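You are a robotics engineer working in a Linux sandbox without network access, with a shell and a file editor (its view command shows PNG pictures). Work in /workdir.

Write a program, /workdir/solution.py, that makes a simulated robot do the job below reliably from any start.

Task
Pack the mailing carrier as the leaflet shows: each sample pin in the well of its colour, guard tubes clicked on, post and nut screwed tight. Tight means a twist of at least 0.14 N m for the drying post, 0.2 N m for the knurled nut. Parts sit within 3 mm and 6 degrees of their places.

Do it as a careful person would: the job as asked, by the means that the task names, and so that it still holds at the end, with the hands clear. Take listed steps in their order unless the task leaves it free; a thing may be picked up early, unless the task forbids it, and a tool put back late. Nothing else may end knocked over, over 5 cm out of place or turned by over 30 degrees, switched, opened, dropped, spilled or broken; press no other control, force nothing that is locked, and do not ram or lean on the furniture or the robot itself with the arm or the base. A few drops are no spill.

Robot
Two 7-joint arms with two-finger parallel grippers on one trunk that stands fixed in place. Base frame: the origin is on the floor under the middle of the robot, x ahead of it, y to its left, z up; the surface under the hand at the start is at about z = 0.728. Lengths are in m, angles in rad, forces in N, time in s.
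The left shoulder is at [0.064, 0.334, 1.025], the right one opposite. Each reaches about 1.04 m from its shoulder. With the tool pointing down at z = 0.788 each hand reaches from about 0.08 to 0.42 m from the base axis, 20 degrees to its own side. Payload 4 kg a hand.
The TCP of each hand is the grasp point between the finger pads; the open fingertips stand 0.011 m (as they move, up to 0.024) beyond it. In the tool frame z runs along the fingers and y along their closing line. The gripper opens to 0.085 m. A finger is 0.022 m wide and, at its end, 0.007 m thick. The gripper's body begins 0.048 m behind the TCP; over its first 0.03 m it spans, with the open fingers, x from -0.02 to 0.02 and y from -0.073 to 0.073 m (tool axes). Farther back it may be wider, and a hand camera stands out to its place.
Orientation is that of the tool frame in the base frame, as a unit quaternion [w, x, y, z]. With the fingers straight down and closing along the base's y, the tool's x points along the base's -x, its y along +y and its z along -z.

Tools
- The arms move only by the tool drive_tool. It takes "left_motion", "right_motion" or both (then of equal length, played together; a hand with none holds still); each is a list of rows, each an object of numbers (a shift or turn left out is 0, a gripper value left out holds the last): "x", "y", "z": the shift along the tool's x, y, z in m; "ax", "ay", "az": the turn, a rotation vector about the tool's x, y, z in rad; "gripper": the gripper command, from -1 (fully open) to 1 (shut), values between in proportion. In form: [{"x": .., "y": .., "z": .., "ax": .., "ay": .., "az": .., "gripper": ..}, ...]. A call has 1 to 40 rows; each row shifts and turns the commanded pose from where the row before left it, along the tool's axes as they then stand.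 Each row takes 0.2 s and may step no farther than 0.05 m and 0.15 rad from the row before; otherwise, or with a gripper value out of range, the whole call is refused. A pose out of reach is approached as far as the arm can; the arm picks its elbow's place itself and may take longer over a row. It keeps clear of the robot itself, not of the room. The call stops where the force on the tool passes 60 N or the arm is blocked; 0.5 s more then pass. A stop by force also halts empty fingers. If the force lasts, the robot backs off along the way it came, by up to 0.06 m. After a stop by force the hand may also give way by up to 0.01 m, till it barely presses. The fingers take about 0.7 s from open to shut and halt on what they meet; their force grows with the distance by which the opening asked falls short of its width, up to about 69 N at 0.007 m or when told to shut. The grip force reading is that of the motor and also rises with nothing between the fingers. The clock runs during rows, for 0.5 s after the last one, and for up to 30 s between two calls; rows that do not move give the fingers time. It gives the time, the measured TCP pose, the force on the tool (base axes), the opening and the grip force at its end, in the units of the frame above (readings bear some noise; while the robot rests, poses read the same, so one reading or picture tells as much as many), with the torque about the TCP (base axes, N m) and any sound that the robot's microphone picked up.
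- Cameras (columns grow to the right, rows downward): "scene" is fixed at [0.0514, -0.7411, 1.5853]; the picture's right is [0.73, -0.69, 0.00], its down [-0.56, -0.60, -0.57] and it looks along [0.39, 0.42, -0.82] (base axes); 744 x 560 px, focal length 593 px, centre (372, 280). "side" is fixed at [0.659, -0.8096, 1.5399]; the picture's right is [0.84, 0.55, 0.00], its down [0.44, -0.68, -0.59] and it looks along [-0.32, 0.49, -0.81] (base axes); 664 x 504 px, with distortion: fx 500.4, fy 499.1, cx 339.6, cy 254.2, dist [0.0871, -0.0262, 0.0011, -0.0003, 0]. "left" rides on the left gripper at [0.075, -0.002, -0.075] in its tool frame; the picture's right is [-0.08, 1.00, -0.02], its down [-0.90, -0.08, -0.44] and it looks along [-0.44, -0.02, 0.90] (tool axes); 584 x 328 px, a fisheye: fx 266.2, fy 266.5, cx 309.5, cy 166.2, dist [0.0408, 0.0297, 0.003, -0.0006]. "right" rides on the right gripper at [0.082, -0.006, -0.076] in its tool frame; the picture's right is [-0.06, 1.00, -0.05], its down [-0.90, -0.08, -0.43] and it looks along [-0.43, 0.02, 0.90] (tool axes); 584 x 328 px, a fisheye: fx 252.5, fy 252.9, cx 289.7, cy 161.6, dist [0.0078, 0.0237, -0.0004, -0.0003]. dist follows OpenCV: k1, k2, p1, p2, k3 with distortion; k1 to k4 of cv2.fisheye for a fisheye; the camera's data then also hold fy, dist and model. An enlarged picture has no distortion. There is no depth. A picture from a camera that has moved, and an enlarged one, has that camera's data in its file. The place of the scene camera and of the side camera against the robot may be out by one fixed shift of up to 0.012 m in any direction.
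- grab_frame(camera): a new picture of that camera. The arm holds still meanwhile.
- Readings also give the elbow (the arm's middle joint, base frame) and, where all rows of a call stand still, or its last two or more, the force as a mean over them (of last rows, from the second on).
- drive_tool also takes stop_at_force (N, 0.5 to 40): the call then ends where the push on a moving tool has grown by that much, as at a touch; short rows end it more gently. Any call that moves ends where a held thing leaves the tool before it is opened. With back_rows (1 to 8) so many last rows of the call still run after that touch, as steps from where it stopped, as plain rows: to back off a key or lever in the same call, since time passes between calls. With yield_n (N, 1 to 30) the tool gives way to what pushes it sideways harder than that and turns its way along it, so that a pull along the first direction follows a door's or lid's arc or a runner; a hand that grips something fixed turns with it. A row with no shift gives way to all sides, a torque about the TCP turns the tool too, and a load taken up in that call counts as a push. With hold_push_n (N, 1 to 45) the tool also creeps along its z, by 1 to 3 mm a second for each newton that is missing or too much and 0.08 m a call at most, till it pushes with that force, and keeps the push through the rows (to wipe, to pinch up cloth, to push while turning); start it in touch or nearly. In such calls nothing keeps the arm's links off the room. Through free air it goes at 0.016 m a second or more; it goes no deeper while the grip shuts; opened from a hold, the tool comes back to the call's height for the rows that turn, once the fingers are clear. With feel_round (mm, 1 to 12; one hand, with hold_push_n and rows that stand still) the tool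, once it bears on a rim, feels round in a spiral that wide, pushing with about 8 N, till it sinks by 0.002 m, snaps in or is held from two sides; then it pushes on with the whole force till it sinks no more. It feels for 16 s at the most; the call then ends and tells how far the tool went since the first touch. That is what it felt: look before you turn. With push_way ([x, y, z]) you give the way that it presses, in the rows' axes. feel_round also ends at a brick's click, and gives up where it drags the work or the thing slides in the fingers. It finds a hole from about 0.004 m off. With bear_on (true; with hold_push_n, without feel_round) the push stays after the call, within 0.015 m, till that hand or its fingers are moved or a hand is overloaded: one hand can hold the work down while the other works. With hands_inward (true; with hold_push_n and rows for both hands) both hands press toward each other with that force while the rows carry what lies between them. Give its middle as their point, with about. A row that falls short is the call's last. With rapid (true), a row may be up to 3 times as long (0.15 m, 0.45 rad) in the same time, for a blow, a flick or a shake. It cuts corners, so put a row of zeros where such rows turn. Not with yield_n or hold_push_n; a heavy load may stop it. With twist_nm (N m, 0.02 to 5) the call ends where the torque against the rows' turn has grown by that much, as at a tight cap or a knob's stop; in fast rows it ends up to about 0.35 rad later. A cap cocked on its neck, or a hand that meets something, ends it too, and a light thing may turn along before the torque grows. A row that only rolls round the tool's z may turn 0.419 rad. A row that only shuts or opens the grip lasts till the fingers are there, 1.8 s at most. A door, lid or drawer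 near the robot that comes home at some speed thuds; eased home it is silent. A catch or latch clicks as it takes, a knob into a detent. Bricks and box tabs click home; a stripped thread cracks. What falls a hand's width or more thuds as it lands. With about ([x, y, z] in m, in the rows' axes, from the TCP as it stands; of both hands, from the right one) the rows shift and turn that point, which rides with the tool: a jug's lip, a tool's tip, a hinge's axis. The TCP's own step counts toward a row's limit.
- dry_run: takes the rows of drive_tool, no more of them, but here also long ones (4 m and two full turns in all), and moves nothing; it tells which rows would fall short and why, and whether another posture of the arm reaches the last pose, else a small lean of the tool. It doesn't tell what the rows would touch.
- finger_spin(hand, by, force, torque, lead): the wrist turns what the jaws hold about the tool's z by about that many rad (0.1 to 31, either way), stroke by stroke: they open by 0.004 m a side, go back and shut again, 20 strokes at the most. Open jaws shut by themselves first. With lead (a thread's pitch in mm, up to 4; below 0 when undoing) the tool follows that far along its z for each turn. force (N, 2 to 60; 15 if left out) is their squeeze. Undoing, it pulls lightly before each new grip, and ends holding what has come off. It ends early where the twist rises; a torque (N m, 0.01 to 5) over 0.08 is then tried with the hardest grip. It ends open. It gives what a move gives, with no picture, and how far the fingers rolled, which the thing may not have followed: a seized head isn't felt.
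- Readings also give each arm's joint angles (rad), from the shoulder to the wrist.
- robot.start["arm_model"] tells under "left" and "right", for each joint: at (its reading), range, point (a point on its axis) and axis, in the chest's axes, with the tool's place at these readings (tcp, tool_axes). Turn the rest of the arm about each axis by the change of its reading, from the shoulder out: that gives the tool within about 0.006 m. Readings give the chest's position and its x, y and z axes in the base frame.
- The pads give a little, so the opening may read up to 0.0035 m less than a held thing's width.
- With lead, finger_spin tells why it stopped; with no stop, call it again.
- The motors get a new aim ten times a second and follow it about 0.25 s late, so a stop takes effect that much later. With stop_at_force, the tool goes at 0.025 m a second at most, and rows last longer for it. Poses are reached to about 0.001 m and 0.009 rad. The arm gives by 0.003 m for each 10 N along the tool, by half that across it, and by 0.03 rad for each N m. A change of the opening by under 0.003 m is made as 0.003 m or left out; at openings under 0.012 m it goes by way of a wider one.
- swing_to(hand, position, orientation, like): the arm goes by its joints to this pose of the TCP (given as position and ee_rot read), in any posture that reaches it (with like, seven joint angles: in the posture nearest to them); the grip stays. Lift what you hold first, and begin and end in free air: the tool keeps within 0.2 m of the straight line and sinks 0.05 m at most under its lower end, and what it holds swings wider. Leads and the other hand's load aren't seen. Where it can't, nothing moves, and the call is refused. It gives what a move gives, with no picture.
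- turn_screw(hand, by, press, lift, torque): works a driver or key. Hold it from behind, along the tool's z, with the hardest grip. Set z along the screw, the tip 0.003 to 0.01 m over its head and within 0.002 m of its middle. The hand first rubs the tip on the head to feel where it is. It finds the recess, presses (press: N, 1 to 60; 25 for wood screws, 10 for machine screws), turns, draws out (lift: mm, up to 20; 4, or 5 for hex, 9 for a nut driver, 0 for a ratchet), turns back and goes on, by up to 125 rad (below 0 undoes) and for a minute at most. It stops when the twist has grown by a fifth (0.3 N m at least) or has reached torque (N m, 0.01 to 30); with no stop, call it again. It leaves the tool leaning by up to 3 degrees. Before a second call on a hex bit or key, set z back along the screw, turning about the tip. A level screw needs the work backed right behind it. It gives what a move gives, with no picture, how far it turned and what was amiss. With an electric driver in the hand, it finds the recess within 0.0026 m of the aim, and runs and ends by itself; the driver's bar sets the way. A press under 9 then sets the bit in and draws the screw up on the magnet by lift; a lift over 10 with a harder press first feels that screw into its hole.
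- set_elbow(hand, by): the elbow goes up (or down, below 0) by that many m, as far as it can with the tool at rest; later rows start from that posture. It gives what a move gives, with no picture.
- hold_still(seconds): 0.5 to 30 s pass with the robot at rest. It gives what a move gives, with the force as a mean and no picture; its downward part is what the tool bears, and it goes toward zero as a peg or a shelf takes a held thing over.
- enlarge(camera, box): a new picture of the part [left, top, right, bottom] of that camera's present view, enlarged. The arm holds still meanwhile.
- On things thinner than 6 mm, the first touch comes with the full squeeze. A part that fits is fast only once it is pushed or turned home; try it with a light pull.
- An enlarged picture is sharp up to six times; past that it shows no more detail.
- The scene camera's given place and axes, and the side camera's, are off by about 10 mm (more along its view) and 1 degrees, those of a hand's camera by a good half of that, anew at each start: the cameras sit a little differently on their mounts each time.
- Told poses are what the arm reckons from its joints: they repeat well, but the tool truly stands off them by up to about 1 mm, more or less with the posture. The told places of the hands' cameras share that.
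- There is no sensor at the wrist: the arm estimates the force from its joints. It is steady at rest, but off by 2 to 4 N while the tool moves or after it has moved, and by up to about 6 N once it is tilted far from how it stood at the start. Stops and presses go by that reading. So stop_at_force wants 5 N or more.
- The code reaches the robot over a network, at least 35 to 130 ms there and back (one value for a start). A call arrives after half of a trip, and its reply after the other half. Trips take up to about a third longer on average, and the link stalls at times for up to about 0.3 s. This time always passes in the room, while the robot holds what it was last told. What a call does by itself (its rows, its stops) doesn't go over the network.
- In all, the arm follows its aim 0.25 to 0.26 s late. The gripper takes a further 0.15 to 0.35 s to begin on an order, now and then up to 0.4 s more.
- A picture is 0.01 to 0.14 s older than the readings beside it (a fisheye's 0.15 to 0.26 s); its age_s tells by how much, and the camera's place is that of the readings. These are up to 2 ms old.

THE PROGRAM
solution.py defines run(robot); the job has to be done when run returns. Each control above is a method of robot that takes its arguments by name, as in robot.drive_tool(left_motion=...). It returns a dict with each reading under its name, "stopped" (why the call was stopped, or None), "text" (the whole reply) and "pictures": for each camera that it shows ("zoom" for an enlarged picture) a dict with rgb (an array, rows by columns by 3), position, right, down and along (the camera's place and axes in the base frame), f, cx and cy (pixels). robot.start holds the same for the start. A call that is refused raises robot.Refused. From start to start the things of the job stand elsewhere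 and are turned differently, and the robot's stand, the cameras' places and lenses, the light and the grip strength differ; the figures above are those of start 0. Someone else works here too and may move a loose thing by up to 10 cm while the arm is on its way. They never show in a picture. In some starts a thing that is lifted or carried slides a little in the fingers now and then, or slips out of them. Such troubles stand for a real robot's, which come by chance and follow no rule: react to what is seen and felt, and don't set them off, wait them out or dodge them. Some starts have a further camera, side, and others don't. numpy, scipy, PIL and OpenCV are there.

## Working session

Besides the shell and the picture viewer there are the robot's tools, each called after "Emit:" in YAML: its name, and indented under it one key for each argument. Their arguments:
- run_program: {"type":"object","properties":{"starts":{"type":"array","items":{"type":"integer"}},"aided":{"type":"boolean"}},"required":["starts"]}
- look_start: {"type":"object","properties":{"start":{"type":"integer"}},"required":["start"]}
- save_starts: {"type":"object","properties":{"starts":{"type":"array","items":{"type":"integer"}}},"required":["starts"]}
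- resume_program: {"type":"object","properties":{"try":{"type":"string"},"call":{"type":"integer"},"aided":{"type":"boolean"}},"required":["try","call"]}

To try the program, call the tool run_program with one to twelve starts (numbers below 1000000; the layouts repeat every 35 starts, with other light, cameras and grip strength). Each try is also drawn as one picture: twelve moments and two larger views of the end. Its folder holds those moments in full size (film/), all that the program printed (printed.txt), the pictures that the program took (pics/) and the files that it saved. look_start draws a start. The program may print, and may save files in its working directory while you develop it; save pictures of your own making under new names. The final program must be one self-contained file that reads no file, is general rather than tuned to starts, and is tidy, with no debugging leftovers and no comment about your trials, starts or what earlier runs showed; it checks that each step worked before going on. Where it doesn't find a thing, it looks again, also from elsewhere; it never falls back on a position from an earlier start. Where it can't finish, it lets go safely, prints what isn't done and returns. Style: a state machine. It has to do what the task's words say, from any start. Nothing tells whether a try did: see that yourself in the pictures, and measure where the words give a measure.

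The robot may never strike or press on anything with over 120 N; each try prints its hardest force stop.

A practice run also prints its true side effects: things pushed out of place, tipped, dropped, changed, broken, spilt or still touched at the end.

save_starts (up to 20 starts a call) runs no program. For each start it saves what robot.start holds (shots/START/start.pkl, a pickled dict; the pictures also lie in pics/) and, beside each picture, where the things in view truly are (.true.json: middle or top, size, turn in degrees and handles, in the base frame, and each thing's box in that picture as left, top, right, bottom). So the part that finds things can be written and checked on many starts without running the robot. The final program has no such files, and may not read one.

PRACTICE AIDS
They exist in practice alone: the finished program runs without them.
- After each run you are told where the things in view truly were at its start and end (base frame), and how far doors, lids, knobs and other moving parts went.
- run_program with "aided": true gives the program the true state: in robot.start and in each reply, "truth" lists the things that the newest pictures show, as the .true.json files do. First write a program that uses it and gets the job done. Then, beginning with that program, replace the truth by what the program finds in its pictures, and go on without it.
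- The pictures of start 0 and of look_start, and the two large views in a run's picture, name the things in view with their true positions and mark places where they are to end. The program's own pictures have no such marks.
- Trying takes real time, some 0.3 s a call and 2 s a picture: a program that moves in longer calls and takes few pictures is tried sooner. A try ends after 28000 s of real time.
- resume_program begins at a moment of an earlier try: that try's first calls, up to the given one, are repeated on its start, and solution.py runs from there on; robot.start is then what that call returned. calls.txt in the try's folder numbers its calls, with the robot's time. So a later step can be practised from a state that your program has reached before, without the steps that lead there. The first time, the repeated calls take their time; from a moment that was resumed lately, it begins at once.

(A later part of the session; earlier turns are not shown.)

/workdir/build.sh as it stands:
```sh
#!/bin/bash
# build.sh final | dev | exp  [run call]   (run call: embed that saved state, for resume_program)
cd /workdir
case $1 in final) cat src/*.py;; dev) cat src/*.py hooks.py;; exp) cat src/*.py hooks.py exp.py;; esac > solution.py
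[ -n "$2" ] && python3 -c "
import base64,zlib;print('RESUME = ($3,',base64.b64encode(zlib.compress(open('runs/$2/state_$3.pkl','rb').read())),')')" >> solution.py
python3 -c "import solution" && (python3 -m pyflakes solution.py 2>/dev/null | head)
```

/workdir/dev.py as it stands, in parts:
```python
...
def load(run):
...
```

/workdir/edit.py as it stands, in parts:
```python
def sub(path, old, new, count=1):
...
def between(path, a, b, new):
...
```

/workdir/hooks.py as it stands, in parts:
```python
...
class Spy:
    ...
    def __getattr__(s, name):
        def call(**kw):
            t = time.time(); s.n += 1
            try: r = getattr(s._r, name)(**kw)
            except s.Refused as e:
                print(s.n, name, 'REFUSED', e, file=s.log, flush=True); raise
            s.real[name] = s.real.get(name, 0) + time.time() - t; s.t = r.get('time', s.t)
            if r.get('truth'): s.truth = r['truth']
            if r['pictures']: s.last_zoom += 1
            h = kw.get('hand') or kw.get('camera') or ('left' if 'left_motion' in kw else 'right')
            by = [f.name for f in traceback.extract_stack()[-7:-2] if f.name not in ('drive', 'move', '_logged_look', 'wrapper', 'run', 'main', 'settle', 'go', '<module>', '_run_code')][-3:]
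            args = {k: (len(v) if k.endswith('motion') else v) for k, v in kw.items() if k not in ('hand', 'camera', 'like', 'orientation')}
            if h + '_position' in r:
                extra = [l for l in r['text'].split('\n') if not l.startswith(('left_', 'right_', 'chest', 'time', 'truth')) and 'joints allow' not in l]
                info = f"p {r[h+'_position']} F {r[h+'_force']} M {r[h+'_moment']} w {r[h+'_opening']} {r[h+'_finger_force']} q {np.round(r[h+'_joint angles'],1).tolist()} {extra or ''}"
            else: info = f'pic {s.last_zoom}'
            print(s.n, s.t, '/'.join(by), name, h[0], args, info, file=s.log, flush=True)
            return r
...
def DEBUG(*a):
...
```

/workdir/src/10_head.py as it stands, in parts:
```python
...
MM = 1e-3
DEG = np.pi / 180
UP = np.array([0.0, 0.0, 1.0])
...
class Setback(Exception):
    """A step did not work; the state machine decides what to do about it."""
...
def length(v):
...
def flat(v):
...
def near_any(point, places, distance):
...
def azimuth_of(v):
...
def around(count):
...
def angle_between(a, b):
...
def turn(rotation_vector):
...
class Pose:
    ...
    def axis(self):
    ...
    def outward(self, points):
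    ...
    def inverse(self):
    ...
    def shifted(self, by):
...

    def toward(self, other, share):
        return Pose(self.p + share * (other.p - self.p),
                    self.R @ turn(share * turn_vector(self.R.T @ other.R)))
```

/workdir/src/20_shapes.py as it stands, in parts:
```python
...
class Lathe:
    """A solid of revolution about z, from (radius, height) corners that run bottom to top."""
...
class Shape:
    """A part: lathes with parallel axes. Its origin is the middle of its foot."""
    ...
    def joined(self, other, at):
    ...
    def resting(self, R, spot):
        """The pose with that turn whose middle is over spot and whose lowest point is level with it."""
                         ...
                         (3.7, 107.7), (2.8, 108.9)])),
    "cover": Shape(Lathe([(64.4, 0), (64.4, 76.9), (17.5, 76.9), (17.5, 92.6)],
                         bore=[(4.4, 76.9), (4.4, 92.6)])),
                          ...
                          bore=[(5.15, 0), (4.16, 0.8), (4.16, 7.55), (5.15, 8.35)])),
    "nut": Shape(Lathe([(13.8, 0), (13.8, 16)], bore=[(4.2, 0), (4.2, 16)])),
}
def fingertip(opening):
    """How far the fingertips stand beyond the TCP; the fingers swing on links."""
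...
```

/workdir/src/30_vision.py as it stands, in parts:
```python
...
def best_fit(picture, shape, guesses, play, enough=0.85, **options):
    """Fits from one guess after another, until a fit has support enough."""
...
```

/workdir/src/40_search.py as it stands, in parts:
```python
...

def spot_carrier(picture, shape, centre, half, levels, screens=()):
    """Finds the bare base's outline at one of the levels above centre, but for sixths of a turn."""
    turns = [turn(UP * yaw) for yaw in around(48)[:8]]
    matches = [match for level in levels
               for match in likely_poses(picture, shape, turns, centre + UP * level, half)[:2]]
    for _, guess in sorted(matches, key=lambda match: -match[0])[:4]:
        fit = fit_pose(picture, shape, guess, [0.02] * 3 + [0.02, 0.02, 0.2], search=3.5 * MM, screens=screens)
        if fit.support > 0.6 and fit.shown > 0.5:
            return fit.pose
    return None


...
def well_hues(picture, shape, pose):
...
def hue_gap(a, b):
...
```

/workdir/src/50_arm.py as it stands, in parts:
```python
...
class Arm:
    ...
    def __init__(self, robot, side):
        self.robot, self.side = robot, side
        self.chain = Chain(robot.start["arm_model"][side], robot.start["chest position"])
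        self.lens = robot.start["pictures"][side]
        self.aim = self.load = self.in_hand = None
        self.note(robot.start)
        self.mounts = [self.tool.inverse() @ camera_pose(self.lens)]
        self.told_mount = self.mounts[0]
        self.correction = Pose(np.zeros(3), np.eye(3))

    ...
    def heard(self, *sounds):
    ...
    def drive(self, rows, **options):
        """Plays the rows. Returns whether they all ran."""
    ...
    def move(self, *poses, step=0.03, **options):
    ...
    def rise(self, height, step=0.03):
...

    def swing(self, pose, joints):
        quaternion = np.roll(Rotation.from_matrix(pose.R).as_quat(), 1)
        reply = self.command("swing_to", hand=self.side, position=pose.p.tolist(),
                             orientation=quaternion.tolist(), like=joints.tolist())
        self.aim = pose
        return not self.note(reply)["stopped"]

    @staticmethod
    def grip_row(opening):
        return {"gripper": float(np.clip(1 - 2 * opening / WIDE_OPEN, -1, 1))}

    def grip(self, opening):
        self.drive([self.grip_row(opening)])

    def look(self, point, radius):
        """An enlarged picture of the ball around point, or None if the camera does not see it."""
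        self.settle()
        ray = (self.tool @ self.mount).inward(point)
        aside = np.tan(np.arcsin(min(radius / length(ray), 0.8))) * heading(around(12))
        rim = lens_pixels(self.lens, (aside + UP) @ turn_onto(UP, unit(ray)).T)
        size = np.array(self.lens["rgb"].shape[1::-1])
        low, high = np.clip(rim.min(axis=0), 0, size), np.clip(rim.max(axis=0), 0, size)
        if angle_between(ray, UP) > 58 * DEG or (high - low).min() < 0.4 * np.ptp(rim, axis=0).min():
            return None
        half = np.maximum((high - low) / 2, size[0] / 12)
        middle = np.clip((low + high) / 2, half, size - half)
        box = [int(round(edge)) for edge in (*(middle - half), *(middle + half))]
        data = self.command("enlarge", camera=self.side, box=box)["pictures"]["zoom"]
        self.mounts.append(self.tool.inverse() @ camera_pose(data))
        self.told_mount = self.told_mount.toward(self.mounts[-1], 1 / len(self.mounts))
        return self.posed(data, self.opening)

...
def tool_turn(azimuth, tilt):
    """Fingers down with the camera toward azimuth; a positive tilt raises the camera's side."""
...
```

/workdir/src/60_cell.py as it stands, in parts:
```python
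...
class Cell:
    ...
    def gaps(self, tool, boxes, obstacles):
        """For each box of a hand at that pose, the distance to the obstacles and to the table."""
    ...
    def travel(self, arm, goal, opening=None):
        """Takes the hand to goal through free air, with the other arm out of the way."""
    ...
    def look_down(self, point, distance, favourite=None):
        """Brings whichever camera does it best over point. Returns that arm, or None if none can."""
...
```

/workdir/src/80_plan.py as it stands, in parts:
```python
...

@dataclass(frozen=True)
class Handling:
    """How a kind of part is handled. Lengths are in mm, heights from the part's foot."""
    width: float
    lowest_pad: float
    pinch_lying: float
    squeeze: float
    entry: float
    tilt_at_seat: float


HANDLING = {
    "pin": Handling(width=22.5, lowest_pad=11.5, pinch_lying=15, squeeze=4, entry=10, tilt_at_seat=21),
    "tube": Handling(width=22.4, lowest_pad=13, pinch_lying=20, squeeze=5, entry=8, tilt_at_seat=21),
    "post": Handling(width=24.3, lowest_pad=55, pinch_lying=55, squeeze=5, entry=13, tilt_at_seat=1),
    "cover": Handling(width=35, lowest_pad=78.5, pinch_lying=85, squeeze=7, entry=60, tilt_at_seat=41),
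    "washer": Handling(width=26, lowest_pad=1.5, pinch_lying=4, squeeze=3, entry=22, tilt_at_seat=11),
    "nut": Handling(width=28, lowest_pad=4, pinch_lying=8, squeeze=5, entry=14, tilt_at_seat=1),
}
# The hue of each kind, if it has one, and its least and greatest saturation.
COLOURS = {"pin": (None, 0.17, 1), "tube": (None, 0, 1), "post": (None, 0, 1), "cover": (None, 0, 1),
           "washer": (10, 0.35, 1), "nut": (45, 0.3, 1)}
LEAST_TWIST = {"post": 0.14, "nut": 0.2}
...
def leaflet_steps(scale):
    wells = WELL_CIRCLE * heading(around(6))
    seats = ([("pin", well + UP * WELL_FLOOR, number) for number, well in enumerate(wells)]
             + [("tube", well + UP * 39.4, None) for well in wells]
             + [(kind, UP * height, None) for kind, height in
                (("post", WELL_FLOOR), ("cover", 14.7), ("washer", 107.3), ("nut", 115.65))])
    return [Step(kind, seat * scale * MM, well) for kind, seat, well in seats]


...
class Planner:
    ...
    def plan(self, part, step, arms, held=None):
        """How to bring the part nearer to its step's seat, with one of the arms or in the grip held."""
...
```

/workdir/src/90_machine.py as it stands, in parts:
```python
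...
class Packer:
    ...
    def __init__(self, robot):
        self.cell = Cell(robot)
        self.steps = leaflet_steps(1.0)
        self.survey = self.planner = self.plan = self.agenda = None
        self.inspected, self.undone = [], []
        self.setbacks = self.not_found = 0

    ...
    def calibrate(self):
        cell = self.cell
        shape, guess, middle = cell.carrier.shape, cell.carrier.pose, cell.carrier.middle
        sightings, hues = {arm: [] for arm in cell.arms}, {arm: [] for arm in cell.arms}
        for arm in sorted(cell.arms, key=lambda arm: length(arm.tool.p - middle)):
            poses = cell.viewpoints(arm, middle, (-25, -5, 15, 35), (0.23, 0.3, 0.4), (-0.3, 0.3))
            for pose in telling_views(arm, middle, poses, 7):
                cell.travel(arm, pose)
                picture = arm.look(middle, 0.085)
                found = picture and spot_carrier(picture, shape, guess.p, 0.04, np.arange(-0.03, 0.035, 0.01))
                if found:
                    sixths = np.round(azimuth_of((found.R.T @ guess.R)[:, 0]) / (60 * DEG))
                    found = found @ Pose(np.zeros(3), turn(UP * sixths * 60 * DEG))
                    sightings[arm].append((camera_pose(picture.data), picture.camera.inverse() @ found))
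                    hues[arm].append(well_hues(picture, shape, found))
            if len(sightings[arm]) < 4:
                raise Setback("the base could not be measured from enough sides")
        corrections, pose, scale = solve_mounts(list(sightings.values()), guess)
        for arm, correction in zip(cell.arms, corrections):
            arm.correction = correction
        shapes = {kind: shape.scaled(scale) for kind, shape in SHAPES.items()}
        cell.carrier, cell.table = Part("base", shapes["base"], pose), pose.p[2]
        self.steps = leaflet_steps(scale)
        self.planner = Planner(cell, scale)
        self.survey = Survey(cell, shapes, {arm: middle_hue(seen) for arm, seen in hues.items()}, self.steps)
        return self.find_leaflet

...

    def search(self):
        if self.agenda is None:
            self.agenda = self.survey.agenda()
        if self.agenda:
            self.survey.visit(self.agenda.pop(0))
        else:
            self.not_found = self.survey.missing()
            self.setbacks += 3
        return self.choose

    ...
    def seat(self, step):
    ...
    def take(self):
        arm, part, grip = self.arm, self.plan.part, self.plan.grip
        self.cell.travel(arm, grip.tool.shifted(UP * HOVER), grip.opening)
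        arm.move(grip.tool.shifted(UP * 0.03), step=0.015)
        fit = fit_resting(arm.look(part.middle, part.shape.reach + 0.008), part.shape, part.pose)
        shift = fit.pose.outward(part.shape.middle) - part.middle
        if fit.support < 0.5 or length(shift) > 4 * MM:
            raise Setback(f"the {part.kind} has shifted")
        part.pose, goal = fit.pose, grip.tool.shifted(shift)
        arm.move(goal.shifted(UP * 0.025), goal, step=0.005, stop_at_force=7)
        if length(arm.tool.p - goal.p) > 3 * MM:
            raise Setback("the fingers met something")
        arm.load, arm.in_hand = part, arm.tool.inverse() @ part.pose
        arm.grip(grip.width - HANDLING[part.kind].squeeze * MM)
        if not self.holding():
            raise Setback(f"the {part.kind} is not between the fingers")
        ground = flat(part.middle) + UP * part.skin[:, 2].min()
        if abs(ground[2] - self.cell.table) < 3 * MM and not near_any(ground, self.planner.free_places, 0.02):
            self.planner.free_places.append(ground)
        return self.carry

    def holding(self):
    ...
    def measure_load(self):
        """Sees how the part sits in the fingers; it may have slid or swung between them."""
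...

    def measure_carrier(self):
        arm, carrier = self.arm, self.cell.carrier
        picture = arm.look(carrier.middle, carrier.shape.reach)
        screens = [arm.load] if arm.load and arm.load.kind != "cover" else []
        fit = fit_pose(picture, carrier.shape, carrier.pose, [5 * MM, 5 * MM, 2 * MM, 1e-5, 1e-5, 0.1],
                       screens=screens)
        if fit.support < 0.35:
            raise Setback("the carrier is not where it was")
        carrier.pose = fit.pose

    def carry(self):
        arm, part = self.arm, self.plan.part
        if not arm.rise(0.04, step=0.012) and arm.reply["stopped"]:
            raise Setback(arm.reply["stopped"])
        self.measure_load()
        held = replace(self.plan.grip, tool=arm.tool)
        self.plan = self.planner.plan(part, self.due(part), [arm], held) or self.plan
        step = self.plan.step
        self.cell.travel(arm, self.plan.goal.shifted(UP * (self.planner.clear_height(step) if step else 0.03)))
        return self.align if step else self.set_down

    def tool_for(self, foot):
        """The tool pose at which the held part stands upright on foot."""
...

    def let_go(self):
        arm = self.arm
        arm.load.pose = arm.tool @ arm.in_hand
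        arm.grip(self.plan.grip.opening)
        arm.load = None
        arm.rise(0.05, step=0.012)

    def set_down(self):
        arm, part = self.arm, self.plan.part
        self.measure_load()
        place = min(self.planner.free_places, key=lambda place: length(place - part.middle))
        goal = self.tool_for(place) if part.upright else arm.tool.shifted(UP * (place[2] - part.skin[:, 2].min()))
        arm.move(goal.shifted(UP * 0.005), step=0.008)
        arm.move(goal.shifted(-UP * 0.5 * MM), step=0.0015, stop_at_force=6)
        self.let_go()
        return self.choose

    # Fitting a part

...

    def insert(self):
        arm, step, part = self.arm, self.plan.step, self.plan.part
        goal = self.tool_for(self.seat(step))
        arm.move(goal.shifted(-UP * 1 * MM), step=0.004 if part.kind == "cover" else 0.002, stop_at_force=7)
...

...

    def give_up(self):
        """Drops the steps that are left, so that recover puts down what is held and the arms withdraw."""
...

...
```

View /workdir/tmp/fits.png

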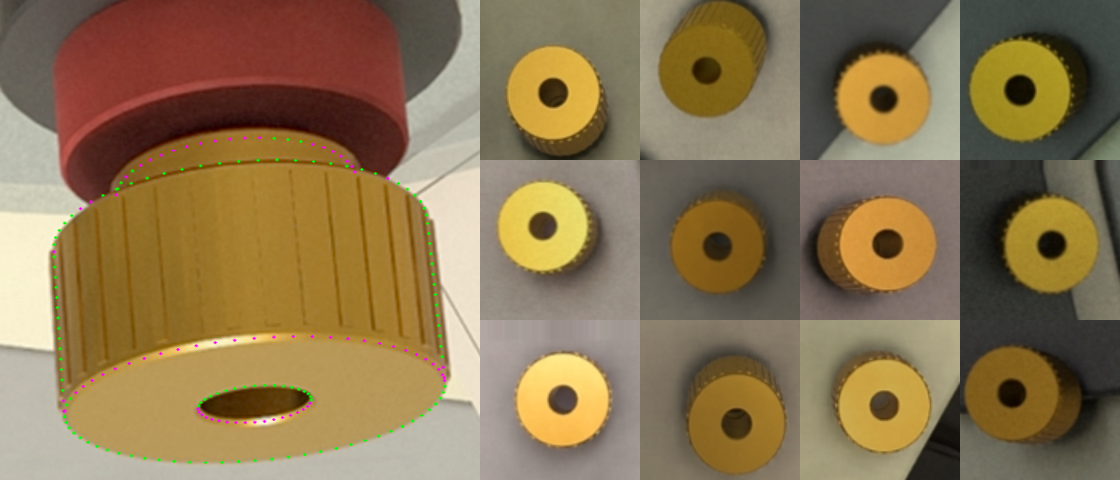

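```bash
cd /workdir
python3 - <<'EOF'
from edit import *
between('src/20_shapes.py','    "cover": Shape','    "washer"','''    "cover": Shape(Lathe([(64.7, 0), (64.7, 77.4), (17.8, 77.4), (17.8, 93)], bore=[(4.4, 77.4), (4.4, 93)])),
''')
between('src/20_shapes.py','    "nut": Shape','}','''    "nut": Shape(Lathe([(9, 0), (9, 4.5), (13.9, 4.5), (13.9, 17.5)], bore=[(4.15, 0), (4.15, 17.5)])),
''')
between('src/80_plan.py','@dataclass(frozen=True)\nclass Handling','# The hue of each','''@dataclass(frozen=True)
class Handling:
    """How a kind of part is handled. Lengths are in mm, angles in degrees."""
    width: float         # between the jaws
    lowest_pad: float    # how far over its foot the fingertips stay
    pinch_lying: float   # how far from its foot it is taken when it lies
    squeeze: float       # by how much the opening asked falls short of the width
    tilt_at_seat: float  # how far the fingers may lean when it is fitted
    entry: float         # the height over its seat at which it first meets the carrier
    entered: float       # the height over its seat down to which it slides without force


HANDLING = {
    "pin": Handling(22.5, 11.5, 15, 4, 21, 10, 1.5),
    "tube": Handling(22.4, 13, 20, 5, 21, 8, 3.8),
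    "post": Handling(24.3, 56, 55, 5, 1, 13, 7),
    "cover": Handling(35.6, 79, 85, 7, 41, 60, 2.5),
    "washer": Handling(26, 1.5, 4, 3, 11, 22, 3),
    "nut": Handling(28, 6, 11, 5, 1, 14, 10.3),
}
THREAD_PITCH = 1.25 * MM
''')
sub('src/80_plan.py','("washer", 107.3), ("nut", 115.65)','("washer", 107.7), ("nut", 116.05)')
sub('src/50_arm.py','''    def swing(self''','''    @staticmethod
    def roll_rows(angle, step):
        count = int(np.ceil(abs(angle) / step))
        return [{"az": float(angle / count)} for _ in range(count)]

    def press(self, push, rows=()):
        """Presses straight down with that force, plays the rows and reads the load at rest."""
        self.pressing = True
        self.drive([{}] * 4 + list(rows) + [{}] * 2, hold_push_n=push, push_way=(-self.tool.R[2]).tolist())

    def ease_off(self):
        """Takes the push off; else the hand would lunge once the fingers open."""
        if self.pressing:
            self.press(4)
            self.pressing = False

    def swing(self''')
sub('src/50_arm.py','''        self.aim = self.load = self.in_hand = None
''','''        self.aim = self.load = self.in_hand = None
        self.pressing = False
''')
sub('src/10_head.py','''    def toward(self''','''    def rolled(self, angle):
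        return Pose(self.p, self.R @ turn(UP * angle))

    def toward(self''')
sub('src/40_search.py','''def spot_carrier(picture, shape, centre, half, levels, screens=()):
    """Finds the bare base's outline at one of the levels above centre, but for sixths of a turn."""
    turns = [turn(UP * yaw) for yaw in around(48)[:8]]''','''def spot_carrier(picture, shape, centre, half, levels, sixths=1):
    """Finds the base at one of the levels above centre, trying so many sixths of a turn."""
    turns = [turn(UP * yaw) for yaw in around(48)[:8 * sixths]]''')
sub('src/40_search.py',', search=3.5 * MM, screens=screens)',', search=3.5 * MM)')
M='src/90_machine.py'
sub(M,'found = found @ Pose(np.zeros(3), turn(UP * sixths * 60 * DEG))','found = found.rolled(sixths * 60 * DEG)')
sub(M,'self.survey = self.planner = self.plan = self.agenda = None','self.survey = self.planner = self.plan = self.agenda = self.uncovered = None')
sub(M,'''        self.steps = leaflet_steps(scale)
''','''        self.steps, self.uncovered = leaflet_steps(scale), shapes["base"]
''')
sub(M,'''    def search(self):''','''    def find_carrier(self):
        """Finds the carrier again when it has been moved; the colours of its wells tell its turn."""
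        carrier = self.cell.carrier
        arm = self.cell.look_down(carrier.pose.p, 0.36 + 0.02 * self.setbacks, self.arm)
        picture = arm and arm.look(carrier.middle, 0.17)
        pose = picture and spot_carrier(picture, self.uncovered, carrier.pose.p, 0.13, [0.0], sixths=6)
        if not pose:
            raise Setback("the carrier was not found again")
        level = Pose(flat(pose.p) + UP * self.cell.table, turn(UP * azimuth_of(pose.R[:, 0])))
        carrier.support, carrier.pose = 1.0, min(map(level.rolled, around(6)), key=lambda pose: np.nansum(
            hue_gap(well_hues(picture, self.survey.shapes["base"], pose), self.survey.hues[arm])))
        return self.recover

    def search(self):''')
sub(M,'''            self.planner.free_places.append(ground)
        return self.carry
''','''            self.planner.free_places.append(ground)
        return self.screw if self.on_thread() else self.carry
''')
between(M,'    def measure_carrier(','    def carry(','''    def measure_carrier(self):
        """Measures the base and what stands on it. They show through the cover, too."""
        arm, carrier, shape = self.arm, self.cell.carrier, self.uncovered
        picture = arm.look(carrier.pose.outward(shape.middle), shape.reach)
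        screens = [arm.load] if arm.load and arm.load.kind != "cover" else []
        guesses = (carrier.pose.rolled(-angle * DEG) for angle in range(0, 28, 4))
        fit = best_fit(picture, shape, guesses, [5 * MM, 5 * MM, 2 * MM, 1e-5, 1e-5, 0.1],
                       carrier.support - 0.06, screens=screens)
        if fit.support < 0.4:
            carrier.support = 0.0
            raise Setback("the carrier is not where it was")
        carrier.pose, carrier.support = fit.pose, fit.support

''')
between(M,'    def let_go(','    def set_down(','''    def let_go(self, then=()):
        arm = self.arm
        arm.ease_off()
        arm.load.pose, arm.load = arm.tool @ arm.in_hand, None
        arm.drive([arm.grip_row(self.plan.grip.opening), *then])

''')
sub(M,'''        self.let_go()
        return self.choose
''','''        self.let_go()
        arm.rise(0.05, step=0.012)
        return self.choose
''')
between(M,'    def insert(','    def give_up(','''    def height(self):
        """How far the part is over its seat."""
        return (self.plan.part.pose.p - self.seat(self.plan.step))[2]

    def insert(self):
        arm, part, rule = self.arm, self.plan.part, HANDLING[self.plan.part.kind]
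        for force in (7, 9, 12):
            goal = self.tool_for(self.seat(self.plan.step))
            arm.move(goal.shifted(UP * self.height()), goal.shifted(-UP * MM),
                     step=0.004 if part.kind == "cover" else 0.002, stop_at_force=force)
            self.measure_load()
            self.measure_carrier()
            DEBUG('inserted', part.kind, (part.pose.p - self.seat(self.plan.step)) / MM)
            if self.height() < rule.entered * self.planner.mm:
                return {"tube": self.click, "post": self.screw, "nut": self.screw}.get(part.kind, self.check)
        raise Setback(f"the {part.kind} does not go onto its seat")

    def click(self):
        for push in (14, 22, 30, 38, 45):
            if push == 30:
                self.arm.grip(0.0)
            self.arm.press(push)
            if self.arm.heard("snap", "click"):
                break
        return self.check

    def on_thread(self):
        part, step = self.plan.part, self.plan.step
        return (step and part.kind in LEAST_TWIST and near_any(part.pose.p, [self.seat(step)], 3 * MM)
                and self.height() < HANDLING[part.kind].entered * self.planner.mm)

    def free_roll(self, way):
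        """How far the hand can roll about its axis that way round, 1 being the way that tightens."""
        arm, obstacles = self.arm, self.cell.obstacles(self.plan.part)
        boxes, limit = arm.boxes(self.plan.grip.opening)[4:], max(1.8 - way * arm.joints[6], 0.0)
        return next((angle for angle in np.arange(0, limit, 0.1) if self.cell.gaps(
            arm.aim.rolled(way * (angle + 0.1)), boxes, obstacles)[0].min() < 3 * MM), limit)

    def measure_fitted(self, heights):
        """Measures the part where it is on the carrier, starting from those heights over its seat."""
        part = self.plan.part
        self.measure_carrier()
        guesses = [Pose(self.seat(self.plan.step) + UP * height, np.eye(3)) for height in heights]
        picture = self.arm.look(guesses[0].outward(part.shape.middle), part.shape.reach + 0.008)
        fit = best_fit(picture, part.shape, guesses, [0.5 * MM, 0.5 * MM, 4 * MM, 0.03, 0.03, 0.01], 0.75,
                       screens=[self.cell.carrier])
        if fit.support < 0.45:
            raise Setback(f"the {part.kind} does not show on its seat")
        part.pose = fit.pose
        DEBUG('fitted', part.kind, (fit.pose.p - self.seat(self.plan.step)) / MM, angle_between(fit.pose.axis, UP) / DEG, fit.support, 'carrier', self.cell.carrier.pose.p / MM, azimuth_of(self.cell.carrier.pose.R[:, 0]) / DEG, self.cell.carrier.support)

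    def take_again(self):
        """Lets go of the part on its thread, winds the wrist back and takes it anew, right on its axis."""
        arm, part, grip, rule = self.arm, self.plan.part, self.plan.grip, HANDLING[self.plan.part.kind]
        height = self.height()
        self.let_go(then=arm.roll_rows(-self.free_roll(-1), 0.3))
        self.measure_fitted(height + np.array([0, -2, 2]) * MM)
        over = self.height() + rule.lowest_pad * self.planner.mm + fingertip(grip.width)
        goal = Pose(self.seat(self.plan.step) + UP * over, tool_turn(azimuth_of(arm.tool.R[:, 0]), 0.0))
        arm.move(goal, step=0.004)
        arm.load, arm.in_hand = part, arm.tool.inverse() @ part.pose
        arm.grip(grip.width - rule.squeeze * MM)
        if not self.holding():
            raise Setback(f"the {part.kind} is not between the fingers")

    def screw(self):
        """Runs the part down its thread, stroke by stroke, until it is about to bear."""
        arm, turned, lowest = self.arm, 0.0, self.height()
        self.idle_twists = [arm.moment[2]]
        while self.height() > 0.6 * MM:
            yaw = self.cell.carrier.pose.R[:, 0]
            angle = min(self.free_roll(1), (self.height() - 0.3 * MM) / THREAD_PITCH * 2 * np.pi)
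            arm.drive([{"z": 1.2 * MM}, *arm.roll_rows(angle, 0.3)])
            self.idle_twists.append(arm.moment[2])
            self.take_again()
            if angle_between(yaw, self.cell.carrier.pose.R[:, 0]) > 5 * DEG and self.height() < 2 * MM:
                break
            turned += max(angle, 0.5)
            if self.height() < lowest - 0.4 * MM:
                turned, lowest = 0.0, self.height()
            if turned > 4 * np.pi:
                raise Setback(f"the {self.plan.part.kind} does not run down its thread")
        return self.tighten

    def tighten(self):
        """Twists on with the carrier pressed to the table, until the twist drags the carrier round."""
        arm, carrier, least = self.arm, self.cell.carrier, LEAST_TWIST[self.plan.part.kind]
        push, twists = 25, []
        while len(twists) < 50:
            if self.free_roll(1) < 0.3:
                self.take_again()
            if not arm.pressing:
                arm.grip(0.0)
            yaw = carrier.pose.R[:, 0]
            arm.press(push, arm.roll_rows(0.3, 0.06))
            twists.append(arm.moment[2] - np.mean(self.idle_twists))
            self.measure_carrier()
            dragged = angle_between(yaw, carrier.pose.R[:, 0])
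            DEBUG('twist', twists[-1], 'dragged', dragged / DEG, 'z', arm.tool.p[2] / MM, carrier.support)
            if dragged > 4 * DEG:
                if twists[-1] > least + 0.1 or push == 40:
                    return self.check
                push = 40
        raise Setback(f"the {self.plan.part.kind} does not get tight")

    def check(self):
        step, part, carrier = self.plan.step, self.plan.part, self.cell.carrier
        self.let_go()
        self.arm.rise(0.05, step=0.012)
        self.measure_fitted([0, 3 * MM])
        if length(part.pose.p - self.seat(step)) > 2.2 * MM or angle_between(part.pose.axis, UP) > 4 * DEG:
            raise Setback(f"the {part.kind} is not home on its seat")
        carrier.shape = carrier.shape.joined(part.shape, step.seat)
        if part.kind in ("pin", "tube", "post"):
            self.uncovered = carrier.shape
        self.cell.parts.remove(part)
        self.steps.remove(step)
        self.setbacks, self.inspected = 0, []
        return self.choose

    # Setbacks and the end

    def recover(self):
        """Finds out whether the part is still held, and gets the hand into free air."""
        self.inspected = []
        if self.plan is None:
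            return self.choose if self.survey or not self.steps else self.find_base
        arm, part = self.arm, self.plan.part
        arm.ease_off()
        if arm.load and self.on_thread():
            self.let_go()
        elif arm.load and not self.holding():
            self.let_go()
            part.pose, part.support = part.shape.resting(part.pose.R, flat(part.middle) + UP * self.cell.table), 0.0
            self.survey.fallen.add(part.kind)
        if arm.tool.p[2] < self.cell.table + 0.19:
            arm.rise(0.04, step=0.012)
        if not self.cell.carrier.support:
            return self.find_carrier
        return self.carry if arm.load else self.choose

''')
sub('hooks.py',''' q {np.round(r[h+'_joint angles'],1).tolist()}''',''' q {np.round(r[h+'_joint angles'],1).tolist()}''')
EOF
./build.sh dev
```

```text
(no output)
```

Emit:
run_program:
  starts: [0,1,2,5,10,11]

```text
start 0: the program ran to its end; ended at 1234 s after 864 calls; force stops 0; side effects: fk dropper tipped; fk dropper was pushed out of place; mc guard is still touched; picture: runs/011_start0/film.png
truly, at the start (base frame, m): carrier base middle [0.508, -0.238, 0.744], turned 107.0 degrees; red sample pin middle [0.277, -0.045, 0.75], turned -95.0 degrees; yellow sample pin middle [0.29, -0.21, 0.75], turned 69.0 degrees; green sample pin middle [0.35, -0.288, 0.75], turned 89.0 degrees; blue sample pin middle [0.311, 0.006, 0.75], turned 91.0 degrees; orange sample pin middle [0.303, -0.282, 0.75], turned -94.0 degrees; purple sample pin middle [0.406, 0.02, 0.75], turned -94.0 degrees; carrier cover middle [0.574, -0.406, 0.775], turned -75.0 degrees; sealing washer middle [0.274, -0.46, 0.732], turned 46.0 degrees; guard tube middle [0.316, -0.524, 0.739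], turned 103.0 degrees; guard tube middle [0.544, -0.57, 0.739], turned -30.0 degrees; guard tube middle [0.522, -0.625, 0.739], turned -49.0 degrees; guard tube middle [0.36, -0.196, 0.739], turned 161.0 degrees; guard tube middle [0.299, -0.413, 0.739], turned 99.0 degrees; guard tube middle [0.375, -0.454, 0.749], turned 158.0 degrees; drying post middle [0.504, -0.068, 0.798], turned -54.0 degrees
truly, at the end (base frame, m): carrier base middle [0.508, -0.238, 0.744], turned 107.0 degrees; red sample pin middle [0.553, -0.248, 0.771], turned -14.0 degrees; yellow sample pin middle [0.539, -0.205, 0.771], turned 8.0 degrees; green sample pin middle [0.495, -0.195, 0.771], turned -152.0 degrees; blue sample pin middle [0.464, -0.228, 0.771], turned 71.0 degrees; orange sample pin middle [0.478, -0.272, 0.771], turned 167.0 degrees; purple sample pin middle [0.522, -0.281, 0.771], turned 146.0 degrees; carrier cover middle [0.574, -0.406, 0.775], turned -75.0 degrees; sealing washer middle [0.274, -0.46, 0.732], turned 46.0 degrees; guard tube middle [0.266, 0.142, 0.971], turned 176.0 degrees; guard tube middle [0.522, -0.281, 0.785], turned 170.0 degrees; guard tube middle [0.495, -0.195, 0.785], turned 145.0 degrees; guard tube middle [0.478, -0.272, 0.785], turned 148.0 degrees; guard tube middle [0.539, -0.205, 0.785], turned -1.0 degrees; guard tube middle [0.553, -0.248, 0.785], turned -39.0 degrees; drying post middle [0.504, -0.068, 0.798], turned -54.0 degrees
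take: [375] the tube has shifted
carry: [804] swing_to was refused: it found no way there; nothing moved
carry: [810] swing_to was refused: it found no way there; nothing moved
carry: [816] swing_to was refused: it found no way there; nothing moved
carry: [822] swing_to was refused: it found no way there; nothing moved
carry: [828] swing_to was refused: it found no way there; nothing moved
carry: [834] swing_to was refused: it found no way there; nothing moved
carry: [840] swing_to was refused: it found no way there; nothing moved
carry: [846] swing_to was refused: it found no way there; nothing moved
carry: [852] swing_to was refused: it found no way there; nothing moved
carry: [858] swing_to was refused: it found no way there; nothing moved
carry: [864] swing_to was refused: it found no way there; nothing moved
not done: tube, post, cover, washer, nut
sim 1234.1 calls 864 real 1564 {'drive_tool': 831, 'hold_still': 178, 'enlarge': 302, 'set_elbow': 36} cpu 190

start 1: the program ran to its end; ended at 1973 s after 1540 calls; force stops 0; side effects: none; picture: runs/011_start1/film.png
truly, at the start (base frame, m): carrier base middle [0.604, -0.101, 0.756], turned -65.0 degrees; red sample pin middle [0.338, -0.096, 0.762], turned -59.0 degrees; yellow sample pin middle [0.67, 0.009, 0.762], turned -48.0 degrees; green sample pin middle [0.325, 0.021, 0.762], turned -89.0 degrees; blue sample pin middle [0.464, -0.158, 0.762], turned -134.0 degrees; orange sample pin middle [0.433, -0.195, 0.762], turned -78.0 degrees; purple sample pin middle [0.586, 0.176, 0.762], turned 83.0 degrees; carrier cover middle [0.847, -0.259, 0.788], turned 47.0 degrees; sealing washer middle [0.713, -0.036, 0.743], turned -152.0 degrees; guard tube middle [0.493, -0.287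, 0.751], turned 72.0 degrees; guard tube middle [0.565, -0.22, 0.751], turned 4.0 degrees; guard tube middle [0.766, -0.17, 0.751], turned 25.0 degrees; guard tube middle [0.756, -0.36, 0.76], turned -116.0 degrees; guard tube middle [0.602, -0.301, 0.76], turned 116.0 degrees; guard tube middle [0.615, -0.405, 0.751], turned 110.0 degrees; drying post middle [0.506, 0.079, 0.812], turned 92.0 degrees
truly, at the end (base frame, m): carrier base middle [0.604, -0.1, 0.756], turned -65.0 degrees; red sample pin middle [0.557, -0.096, 0.784], turned 160.0 degrees; yellow sample pin middle [0.577, -0.139, 0.784], turned 152.0 degrees; green sample pin middle [0.624, -0.143, 0.784], turned 171.0 degrees; blue sample pin middle [0.651, -0.104, 0.784], turned 126.0 degrees; orange sample pin middle [0.631, -0.061, 0.784], turned -158.0 degrees; purple sample pin middle [0.584, -0.057, 0.784], turned 43.0 degrees; carrier cover middle [0.847, -0.259, 0.788], turned 47.0 degrees; sealing washer middle [0.713, -0.036, 0.743], turned -152.0 degrees; guard tube middle [0.557, -0.096, 0.799], turned -13.0 degrees; guard tube middle [0.651, -0.104, 0.799], turned 144.0 degrees; guard tube middle [0.631, -0.061, 0.799], turned 26.0 degrees; guard tube middle [0.577, -0.139, 0.799], turned -101.0 degrees; guard tube middle [0.624, -0.143, 0.799], turned -92.0 degrees; guard tube middle [0.584, -0.057, 0.799], turned -131.0 degrees; drying post middle [0.604, -0.1, 0.817], turned -43.0 degrees
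carry: [554] stopped in row 5 (right hand): the held thing left the tool; the commanded pose is now the measured one
approach: [820] the post is not where it was
approach: [827] the post is not where it was
screw: [891] the post does not run down its thread
screw: [941] the post does not run down its thread
screw: [1005] the post does not run down its thread
tighten: [1192] the post does not get tight
tighten: [1366] the post does not get tight
tighten: [1533] the post does not get tight
not done: post, cover, washer, nut
sim 1972.5 calls 1540 real 2973 {'drive_tool': 1515, 'set_elbow': 44, 'hold_still': 517, 'enlarge': 526, 'swing_to': 7} cpu 338

start 2: the program ran to its end; ended at 3003 s after 2037 calls; force stops 0; side effects: mc post is still touched; picture: runs/011_start2/film.png
truly, at the start (base frame, m): carrier base middle [0.657, -0.017, 0.752], turned 35.0 degrees; red sample pin middle [0.787, 0.003, 0.758], turned -139.0 degrees; yellow sample pin middle [0.538, -0.064, 0.758], turned -103.0 degrees; green sample pin middle [0.573, 0.258, 0.758], turned 47.0 degrees; blue sample pin middle [0.355, -0.042, 0.758], turned -59.0 degrees; orange sample pin middle [0.343, 0.037, 0.758], turned -130.0 degrees; purple sample pin middle [0.49, -0.209, 0.758], turned 69.0 degrees; carrier cover middle [0.781, -0.12, 0.782], turned -137.0 degrees; sealing washer middle [0.692, 0.133, 0.74], turned 38.0 degrees; guard tube middle [0.59, -0.218, 0.747], turned 100.0 degrees; guard tube middle [0.474, -0.138, 0.747], turned 27.0 degrees; guard tube middle [0.533, -0.268, 0.747], turned 32.0 degrees; guard tube middle [0.67, -0.168, 0.747], turned -48.0 degrees; guard tube middle [0.46, -0.047, 0.747], turned 81.0 degrees; guard tube middle [0.671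, -0.223, 0.757], turned -2.0 degrees; drying post middle [0.561, 0.126, 0.804], turned 130.0 degrees
truly, at the end (base frame, m): carrier base middle [0.658, -0.014, 0.752], turned 33.0 degrees; red sample pin middle [0.661, -0.058, 0.779], turned -60.0 degrees; yellow sample pin middle [0.698, -0.034, 0.779], turned -64.0 degrees; green sample pin middle [0.695, 0.011, 0.779], turned -14.0 degrees; blue sample pin middle [0.655, 0.03, 0.779], turned 20.0 degrees; orange sample pin middle [0.619, 0.006, 0.779], turned 108.0 degrees; purple sample pin middle [0.621, -0.038, 0.779], turned 8.0 degrees; carrier cover middle [0.781, -0.12, 0.782], turned -137.0 degrees; sealing washer middle [0.692, 0.133, 0.74], turned 38.0 degrees; guard tube middle [0.698, -0.034, 0.793], turned 155.0 degrees; guard tube middle [0.661, -0.058, 0.793], turned -146.0 degrees; guard tube middle [0.655, 0.03, 0.793], turned 159.0 degrees; guard tube middle [0.619, 0.006, 0.793], turned -146.0 degrees; guard tube middle [0.695, 0.011, 0.793], turned -121.0 degrees; guard tube middle [0.621, -0.038, 0.793], turned 160.0 degrees; drying post middle [0.658, -0.014, 0.809], turned -45.0 degrees
approach: [746] the tube is not where it was
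approach: [784] the tube is not where it was
approach: [800] the tube is not where it was
approach: [816] the tube is not where it was
approach: [832] the tube is not where it was
approach: [848] the tube is not where it was
approach: [864] the tube is not where it was
approach: [1022] the post is not where it was
screw: [1093] the post does not run down its thread
screw: [1304] the post does not run down its thread
screw: [1347] the post does not run down its thread
tighten: [2037] the post does not get tight
Traceback (most recent call last):
  File "solution.py", line 1912, in run
    try: main(P)
         ~~~~^^^
  File "solution.py", line 1918, in main
    def main(P): P.run()
                 ~~~~~^^
  File "solution.py", line 1418, in run
    state = state()
  File "solution.py", line 1897, in state
    if SPY.t > LIMIT: raise RuntimeError('time limit')
                      ^^^^^^^^^^^^^^^^^^^^^^^^^^^^^^^^
RuntimeError: time limit

sim 3002.4 calls 2037 real 4127 {'drive_tool': 2152, 'hold_still': 407, 'enlarge': 793, 'set_elbow': 60} cpu 684

start 5: the program ran to its end; ended at 2555 s after 2045 calls; force stops 0; side effects: none; picture: runs/011_start5/film.png
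truly, at the start (base frame, m): carrier base middle [0.623, -0.06, 0.737], turned 153.0 degrees; red sample pin middle [0.323, 0.037, 0.743], turned -90.0 degrees; yellow sample pin middle [0.49, -0.096, 0.743], turned 110.0 degrees; green sample pin middle [0.457, 0.164, 0.743], turned -15.0 degrees; blue sample pin middle [0.392, 0.065, 0.743], turned 8.0 degrees; orange sample pin middle [0.528, -0.151, 0.743], turned 173.0 degrees; purple sample pin middle [0.358, -0.112, 0.743], turned 68.0 degrees; carrier cover middle [0.785, -0.201, 0.767], turned 46.0 degrees; sealing washer middle [0.524, -0.195, 0.725], turned -157.0 degrees; guard tube middle [0.642, -0.325, 0.742], turned -61.0 degrees; guard tube middle [0.469, -0.213, 0.732], turned -31.0 degrees; guard tube middle [0.717, -0.423, 0.732], turned -70.0 degrees; guard tube middle [0.562, -0.311, 0.732], turned -75.0 degrees; guard tube middle [0.726, -0.345, 0.742], turned 36.0 degrees; guard tube middle [0.611, -0.417, 0.732], turned -48.0 degrees; drying post middle [0.501, 0.039, 0.79], turned -106.0 degrees
truly, at the end (base frame, m): carrier base middle [0.621, -0.057, 0.737], turned 153.0 degrees; red sample pin middle [0.659, -0.033, 0.764], turned 130.0 degrees; yellow sample pin middle [0.619, -0.012, 0.764], turned 50.0 degrees; green sample pin middle [0.582, -0.037, 0.764], turned -36.0 degrees; blue sample pin middle [0.584, -0.081, 0.764], turned -133.0 degrees; orange sample pin middle [0.624, -0.102, 0.764], turned 113.0 degrees; purple sample pin middle [0.661, -0.077, 0.764], turned 46.0 degrees; carrier cover middle [0.785, -0.201, 0.767], turned 46.0 degrees; sealing washer middle [0.524, -0.195, 0.725], turned -157.0 degrees; guard tube middle [0.659, -0.033, 0.778], turned -146.0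 degrees; guard tube middle [0.661, -0.077, 0.778], turned -158.0 degrees; guard tube middle [0.584, -0.081, 0.778], turned 143.0 degrees; guard tube middle [0.582, -0.037, 0.778], turned -126.0 degrees; guard tube middle [0.624, -0.102, 0.778], turned -174.0 degrees; guard tube middle [0.619, -0.012, 0.778], turned 112.0 degrees; drying post middle [0.621, -0.057, 0.795], turned 38.0 degrees
insert: [279] the pin does not go onto its seat
carry: [671] stopped in row 6 (right hand): the held thing left the tool; the commanded pose is now the measured one
take: [691] the tube has shifted
approach: [698] the tube is not where it was
approach: [705] the tube is not where it was
screw: [895] the post does not run down its thread
screw: [938] the post does not run down its thread
screw: [981] the post does not run down its thread
screw: [1178] the post does not run down its thread
screw: [1494] the post does not run down its thread
screw: [1705] the post does not run down its thread
tighten: [1871] the post does not get tight
tighten: [2038] the post does not get tight
not done: post, cover, washer, nut
sim 2554.7 calls 2045 real 3703 {'drive_tool': 2093, 'hold_still': 515, 'enlarge': 687, 'set_elbow': 38, 'swing_to': 6} cpu 344

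start 10: the program ran to its end; ended at 1410 s after 961 calls; force stops 0; side effects: none; picture: runs/011_start10/film.png
truly, at the start (base frame, m): carrier base middle [0.492, -0.029, 0.745], turned -65.0 degrees; red sample pin middle [0.452, 0.274, 0.751], turned 2.0 degrees; yellow sample pin middle [0.27, 0.183, 0.751], turned -29.0 degrees; green sample pin middle [0.345, 0.047, 0.751], turned -56.0 degrees; blue sample pin middle [0.474, 0.143, 0.757], turned 69.0 degrees; orange sample pin middle [0.521, 0.257, 0.751], turned 116.0 degrees; purple sample pin middle [0.591, 0.234, 0.751], turned 74.0 degrees; carrier cover middle [0.557, -0.271, 0.775], turned -6.0 degrees; sealing washer middle [0.249, 0.085, 0.733], turned 104.0 degrees; guard tube middle [0.296, -0.246, 0.751], turned 157.0 degrees; guard tube middle [0.266, -0.1, 0.74], turned -40.0 degrees; guard tube middle [0.403, -0.157, 0.751], turned -13.0 degrees; guard tube middle [0.288, 0.069, 0.74], turned -165.0 degrees; guard tube middle [0.34, -0.002, 0.74], turned 88.0 degrees; guard tube middle [0.229, -0.33, 0.74], turned -161.0 degrees; drying post middle [0.538, 0.152, 0.798], turned 174.0 degrees
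truly, at the end (base frame, m): carrier base middle [0.492, -0.029, 0.745], turned -65.0 degrees; red sample pin middle [0.447, -0.025, 0.772], turned -179.0 degrees; yellow sample pin middle [0.466, -0.066, 0.772], turned -89.0 degrees; green sample pin middle [0.511, -0.07, 0.772], turned -137.0 degrees; blue sample pin middle [0.537, -0.033, 0.772], turned 68.0 degrees; orange sample pin middle [0.518, 0.008, 0.772], turned 11.0 degrees; purple sample pin middle [0.473, 0.012, 0.772], turned -6.0 degrees; carrier cover middle [0.557, -0.271, 0.775], turned -6.0 degrees; sealing washer middle [0.249, 0.085, 0.733], turned 104.0 degrees; guard tube middle [0.294, 0.289, 0.74], turned 180.0 degrees; guard tube middle [0.511, -0.07, 0.786], turned -79.0 degrees; guard tube middle [0.537, -0.033, 0.786], turned 9.0 degrees; guard tube middle [0.518, 0.008, 0.786], turned 54.0 degrees; guard tube middle [0.473, 0.012, 0.786], turned 141.0 degrees; guard tube middle [0.466, -0.066, 0.786], turned -151.0 degrees; drying post middle [0.538, 0.152, 0.798], turned 174.0 degrees
insert: [266] the pin does not go onto its seat
approach: [583] the tube is not where it was
carry: [671] the arm did not get to its goal
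carry: [679] the arm did not get to its goal
carry: [687] the arm did not get to its goal
carry: [802] the arm did not get to its goal
carry: [810] the arm did not get to its goal
carry: [818] the arm did not get to its goal
approach: [883] the tube is not where it was
approach: [898] the tube is not where it was
approach: [908] the tube is not where it was
approach: [918] the tube is not where it was
approach: [928] the tube is not where it was
approach: [938] the tube is not where it was
approach: [948] the tube is not where it was
approach: [958] the tube is not where it was
not done: tube, post, cover, washer, nut
sim 1410.4 calls 961 real 1782 {'drive_tool': 850, 'hold_still': 183, 'enlarge': 359, 'set_elbow': 38, 'swing_to': 35} cpu 293

start 11: the program ran to its end; ended at 1641 s after 1237 calls; force stops 0; side effects: none; picture: runs/011_start11/film.png
truly, at the start (base frame, m): carrier base middle [0.606, -0.019, 0.75], turned -41.0 degrees; red sample pin middle [0.432, -0.091, 0.756], turned 14.0 degrees; yellow sample pin middle [0.732, 0.047, 0.756], turned -126.0 degrees; green sample pin middle [0.414, 0.162, 0.756], turned -10.0 degrees; blue sample pin middle [0.487, -0.034, 0.756], turned -142.0 degrees; orange sample pin middle [0.682, 0.106, 0.756], turned -134.0 degrees; purple sample pin middle [0.381, -0.076, 0.756], turned -152.0 degrees; carrier cover middle [0.851, -0.172, 0.78], turned 47.0 degrees; sealing washer middle [0.571, -0.149, 0.738], turned -175.0 degrees; guard tube middle [0.699, -0.25, 0.755], turned 2.0 degrees; guard tube middle [0.482, -0.222, 0.745], turned 27.0 degrees; guard tube middle [0.52, -0.158, 0.745], turned 62.0 degrees; guard tube middle [0.481, -0.107, 0.745], turned -24.0 degrees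; guard tube middle [0.606, -0.313, 0.745], turned 123.0 degrees; guard tube middle [0.608, -0.357, 0.745], turned -124.0 degrees; drying post middle [0.544, 0.17, 0.803], turned 42.0 degrees
truly, at the end (base frame, m): carrier base middle [0.607, -0.019, 0.75], turned -42.0 degrees; red sample pin middle [0.564, -0.033, 0.777], turned -47.0 degrees; yellow sample pin middle [0.598, -0.063, 0.777], turned -126.0 degrees; green sample pin middle [0.641, -0.049, 0.777], turned -72.0 degrees; blue sample pin middle [0.65, -0.005, 0.777], turned -143.0 degrees; orange sample pin middle [0.617, 0.025, 0.777], turned 105.0 degrees; purple sample pin middle [0.574, 0.012, 0.777], turned -114.0 degrees; carrier cover middle [0.851, -0.172, 0.78], turned 47.0 degrees; sealing washer middle [0.571, -0.149, 0.738], turned -175.0 degrees; guard tube middle [0.598, -0.063, 0.791], turned -6.0 degrees; guard tube middle [0.617, 0.025, 0.791], turned 24.0 degrees; guard tube middle [0.641, -0.049, 0.791], turned 3.0 degrees; guard tube middle [0.65, -0.005, 0.791], turned -126.0 degrees; guard tube middle [0.564, -0.033, 0.791], turned -172.0 degrees; guard tube middle [0.574, 0.012, 0.791], turned -65.0 degrees; drying post middle [0.607, -0.019, 0.808], turned 127.0 degrees
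take: [351] swing_to was refused: it found no way there; nothing moved
approach: [711] the post is not where it was
approach: [718] the post is not where it was
tighten: [987] the post does not get tight
approach: [997] the post is not where it was
search: [1230] swing_to was refused: it found no way there; nothing moved
choose: [1236] there is no post that can be taken
not done: post, cover, washer, nut
sim 1640.5 calls 1237 real 2328 {'drive_tool': 1262, 'hold_still': 308, 'enlarge': 456, 'set_elbow': 33, 'swing_to': 9} cpu 239
```

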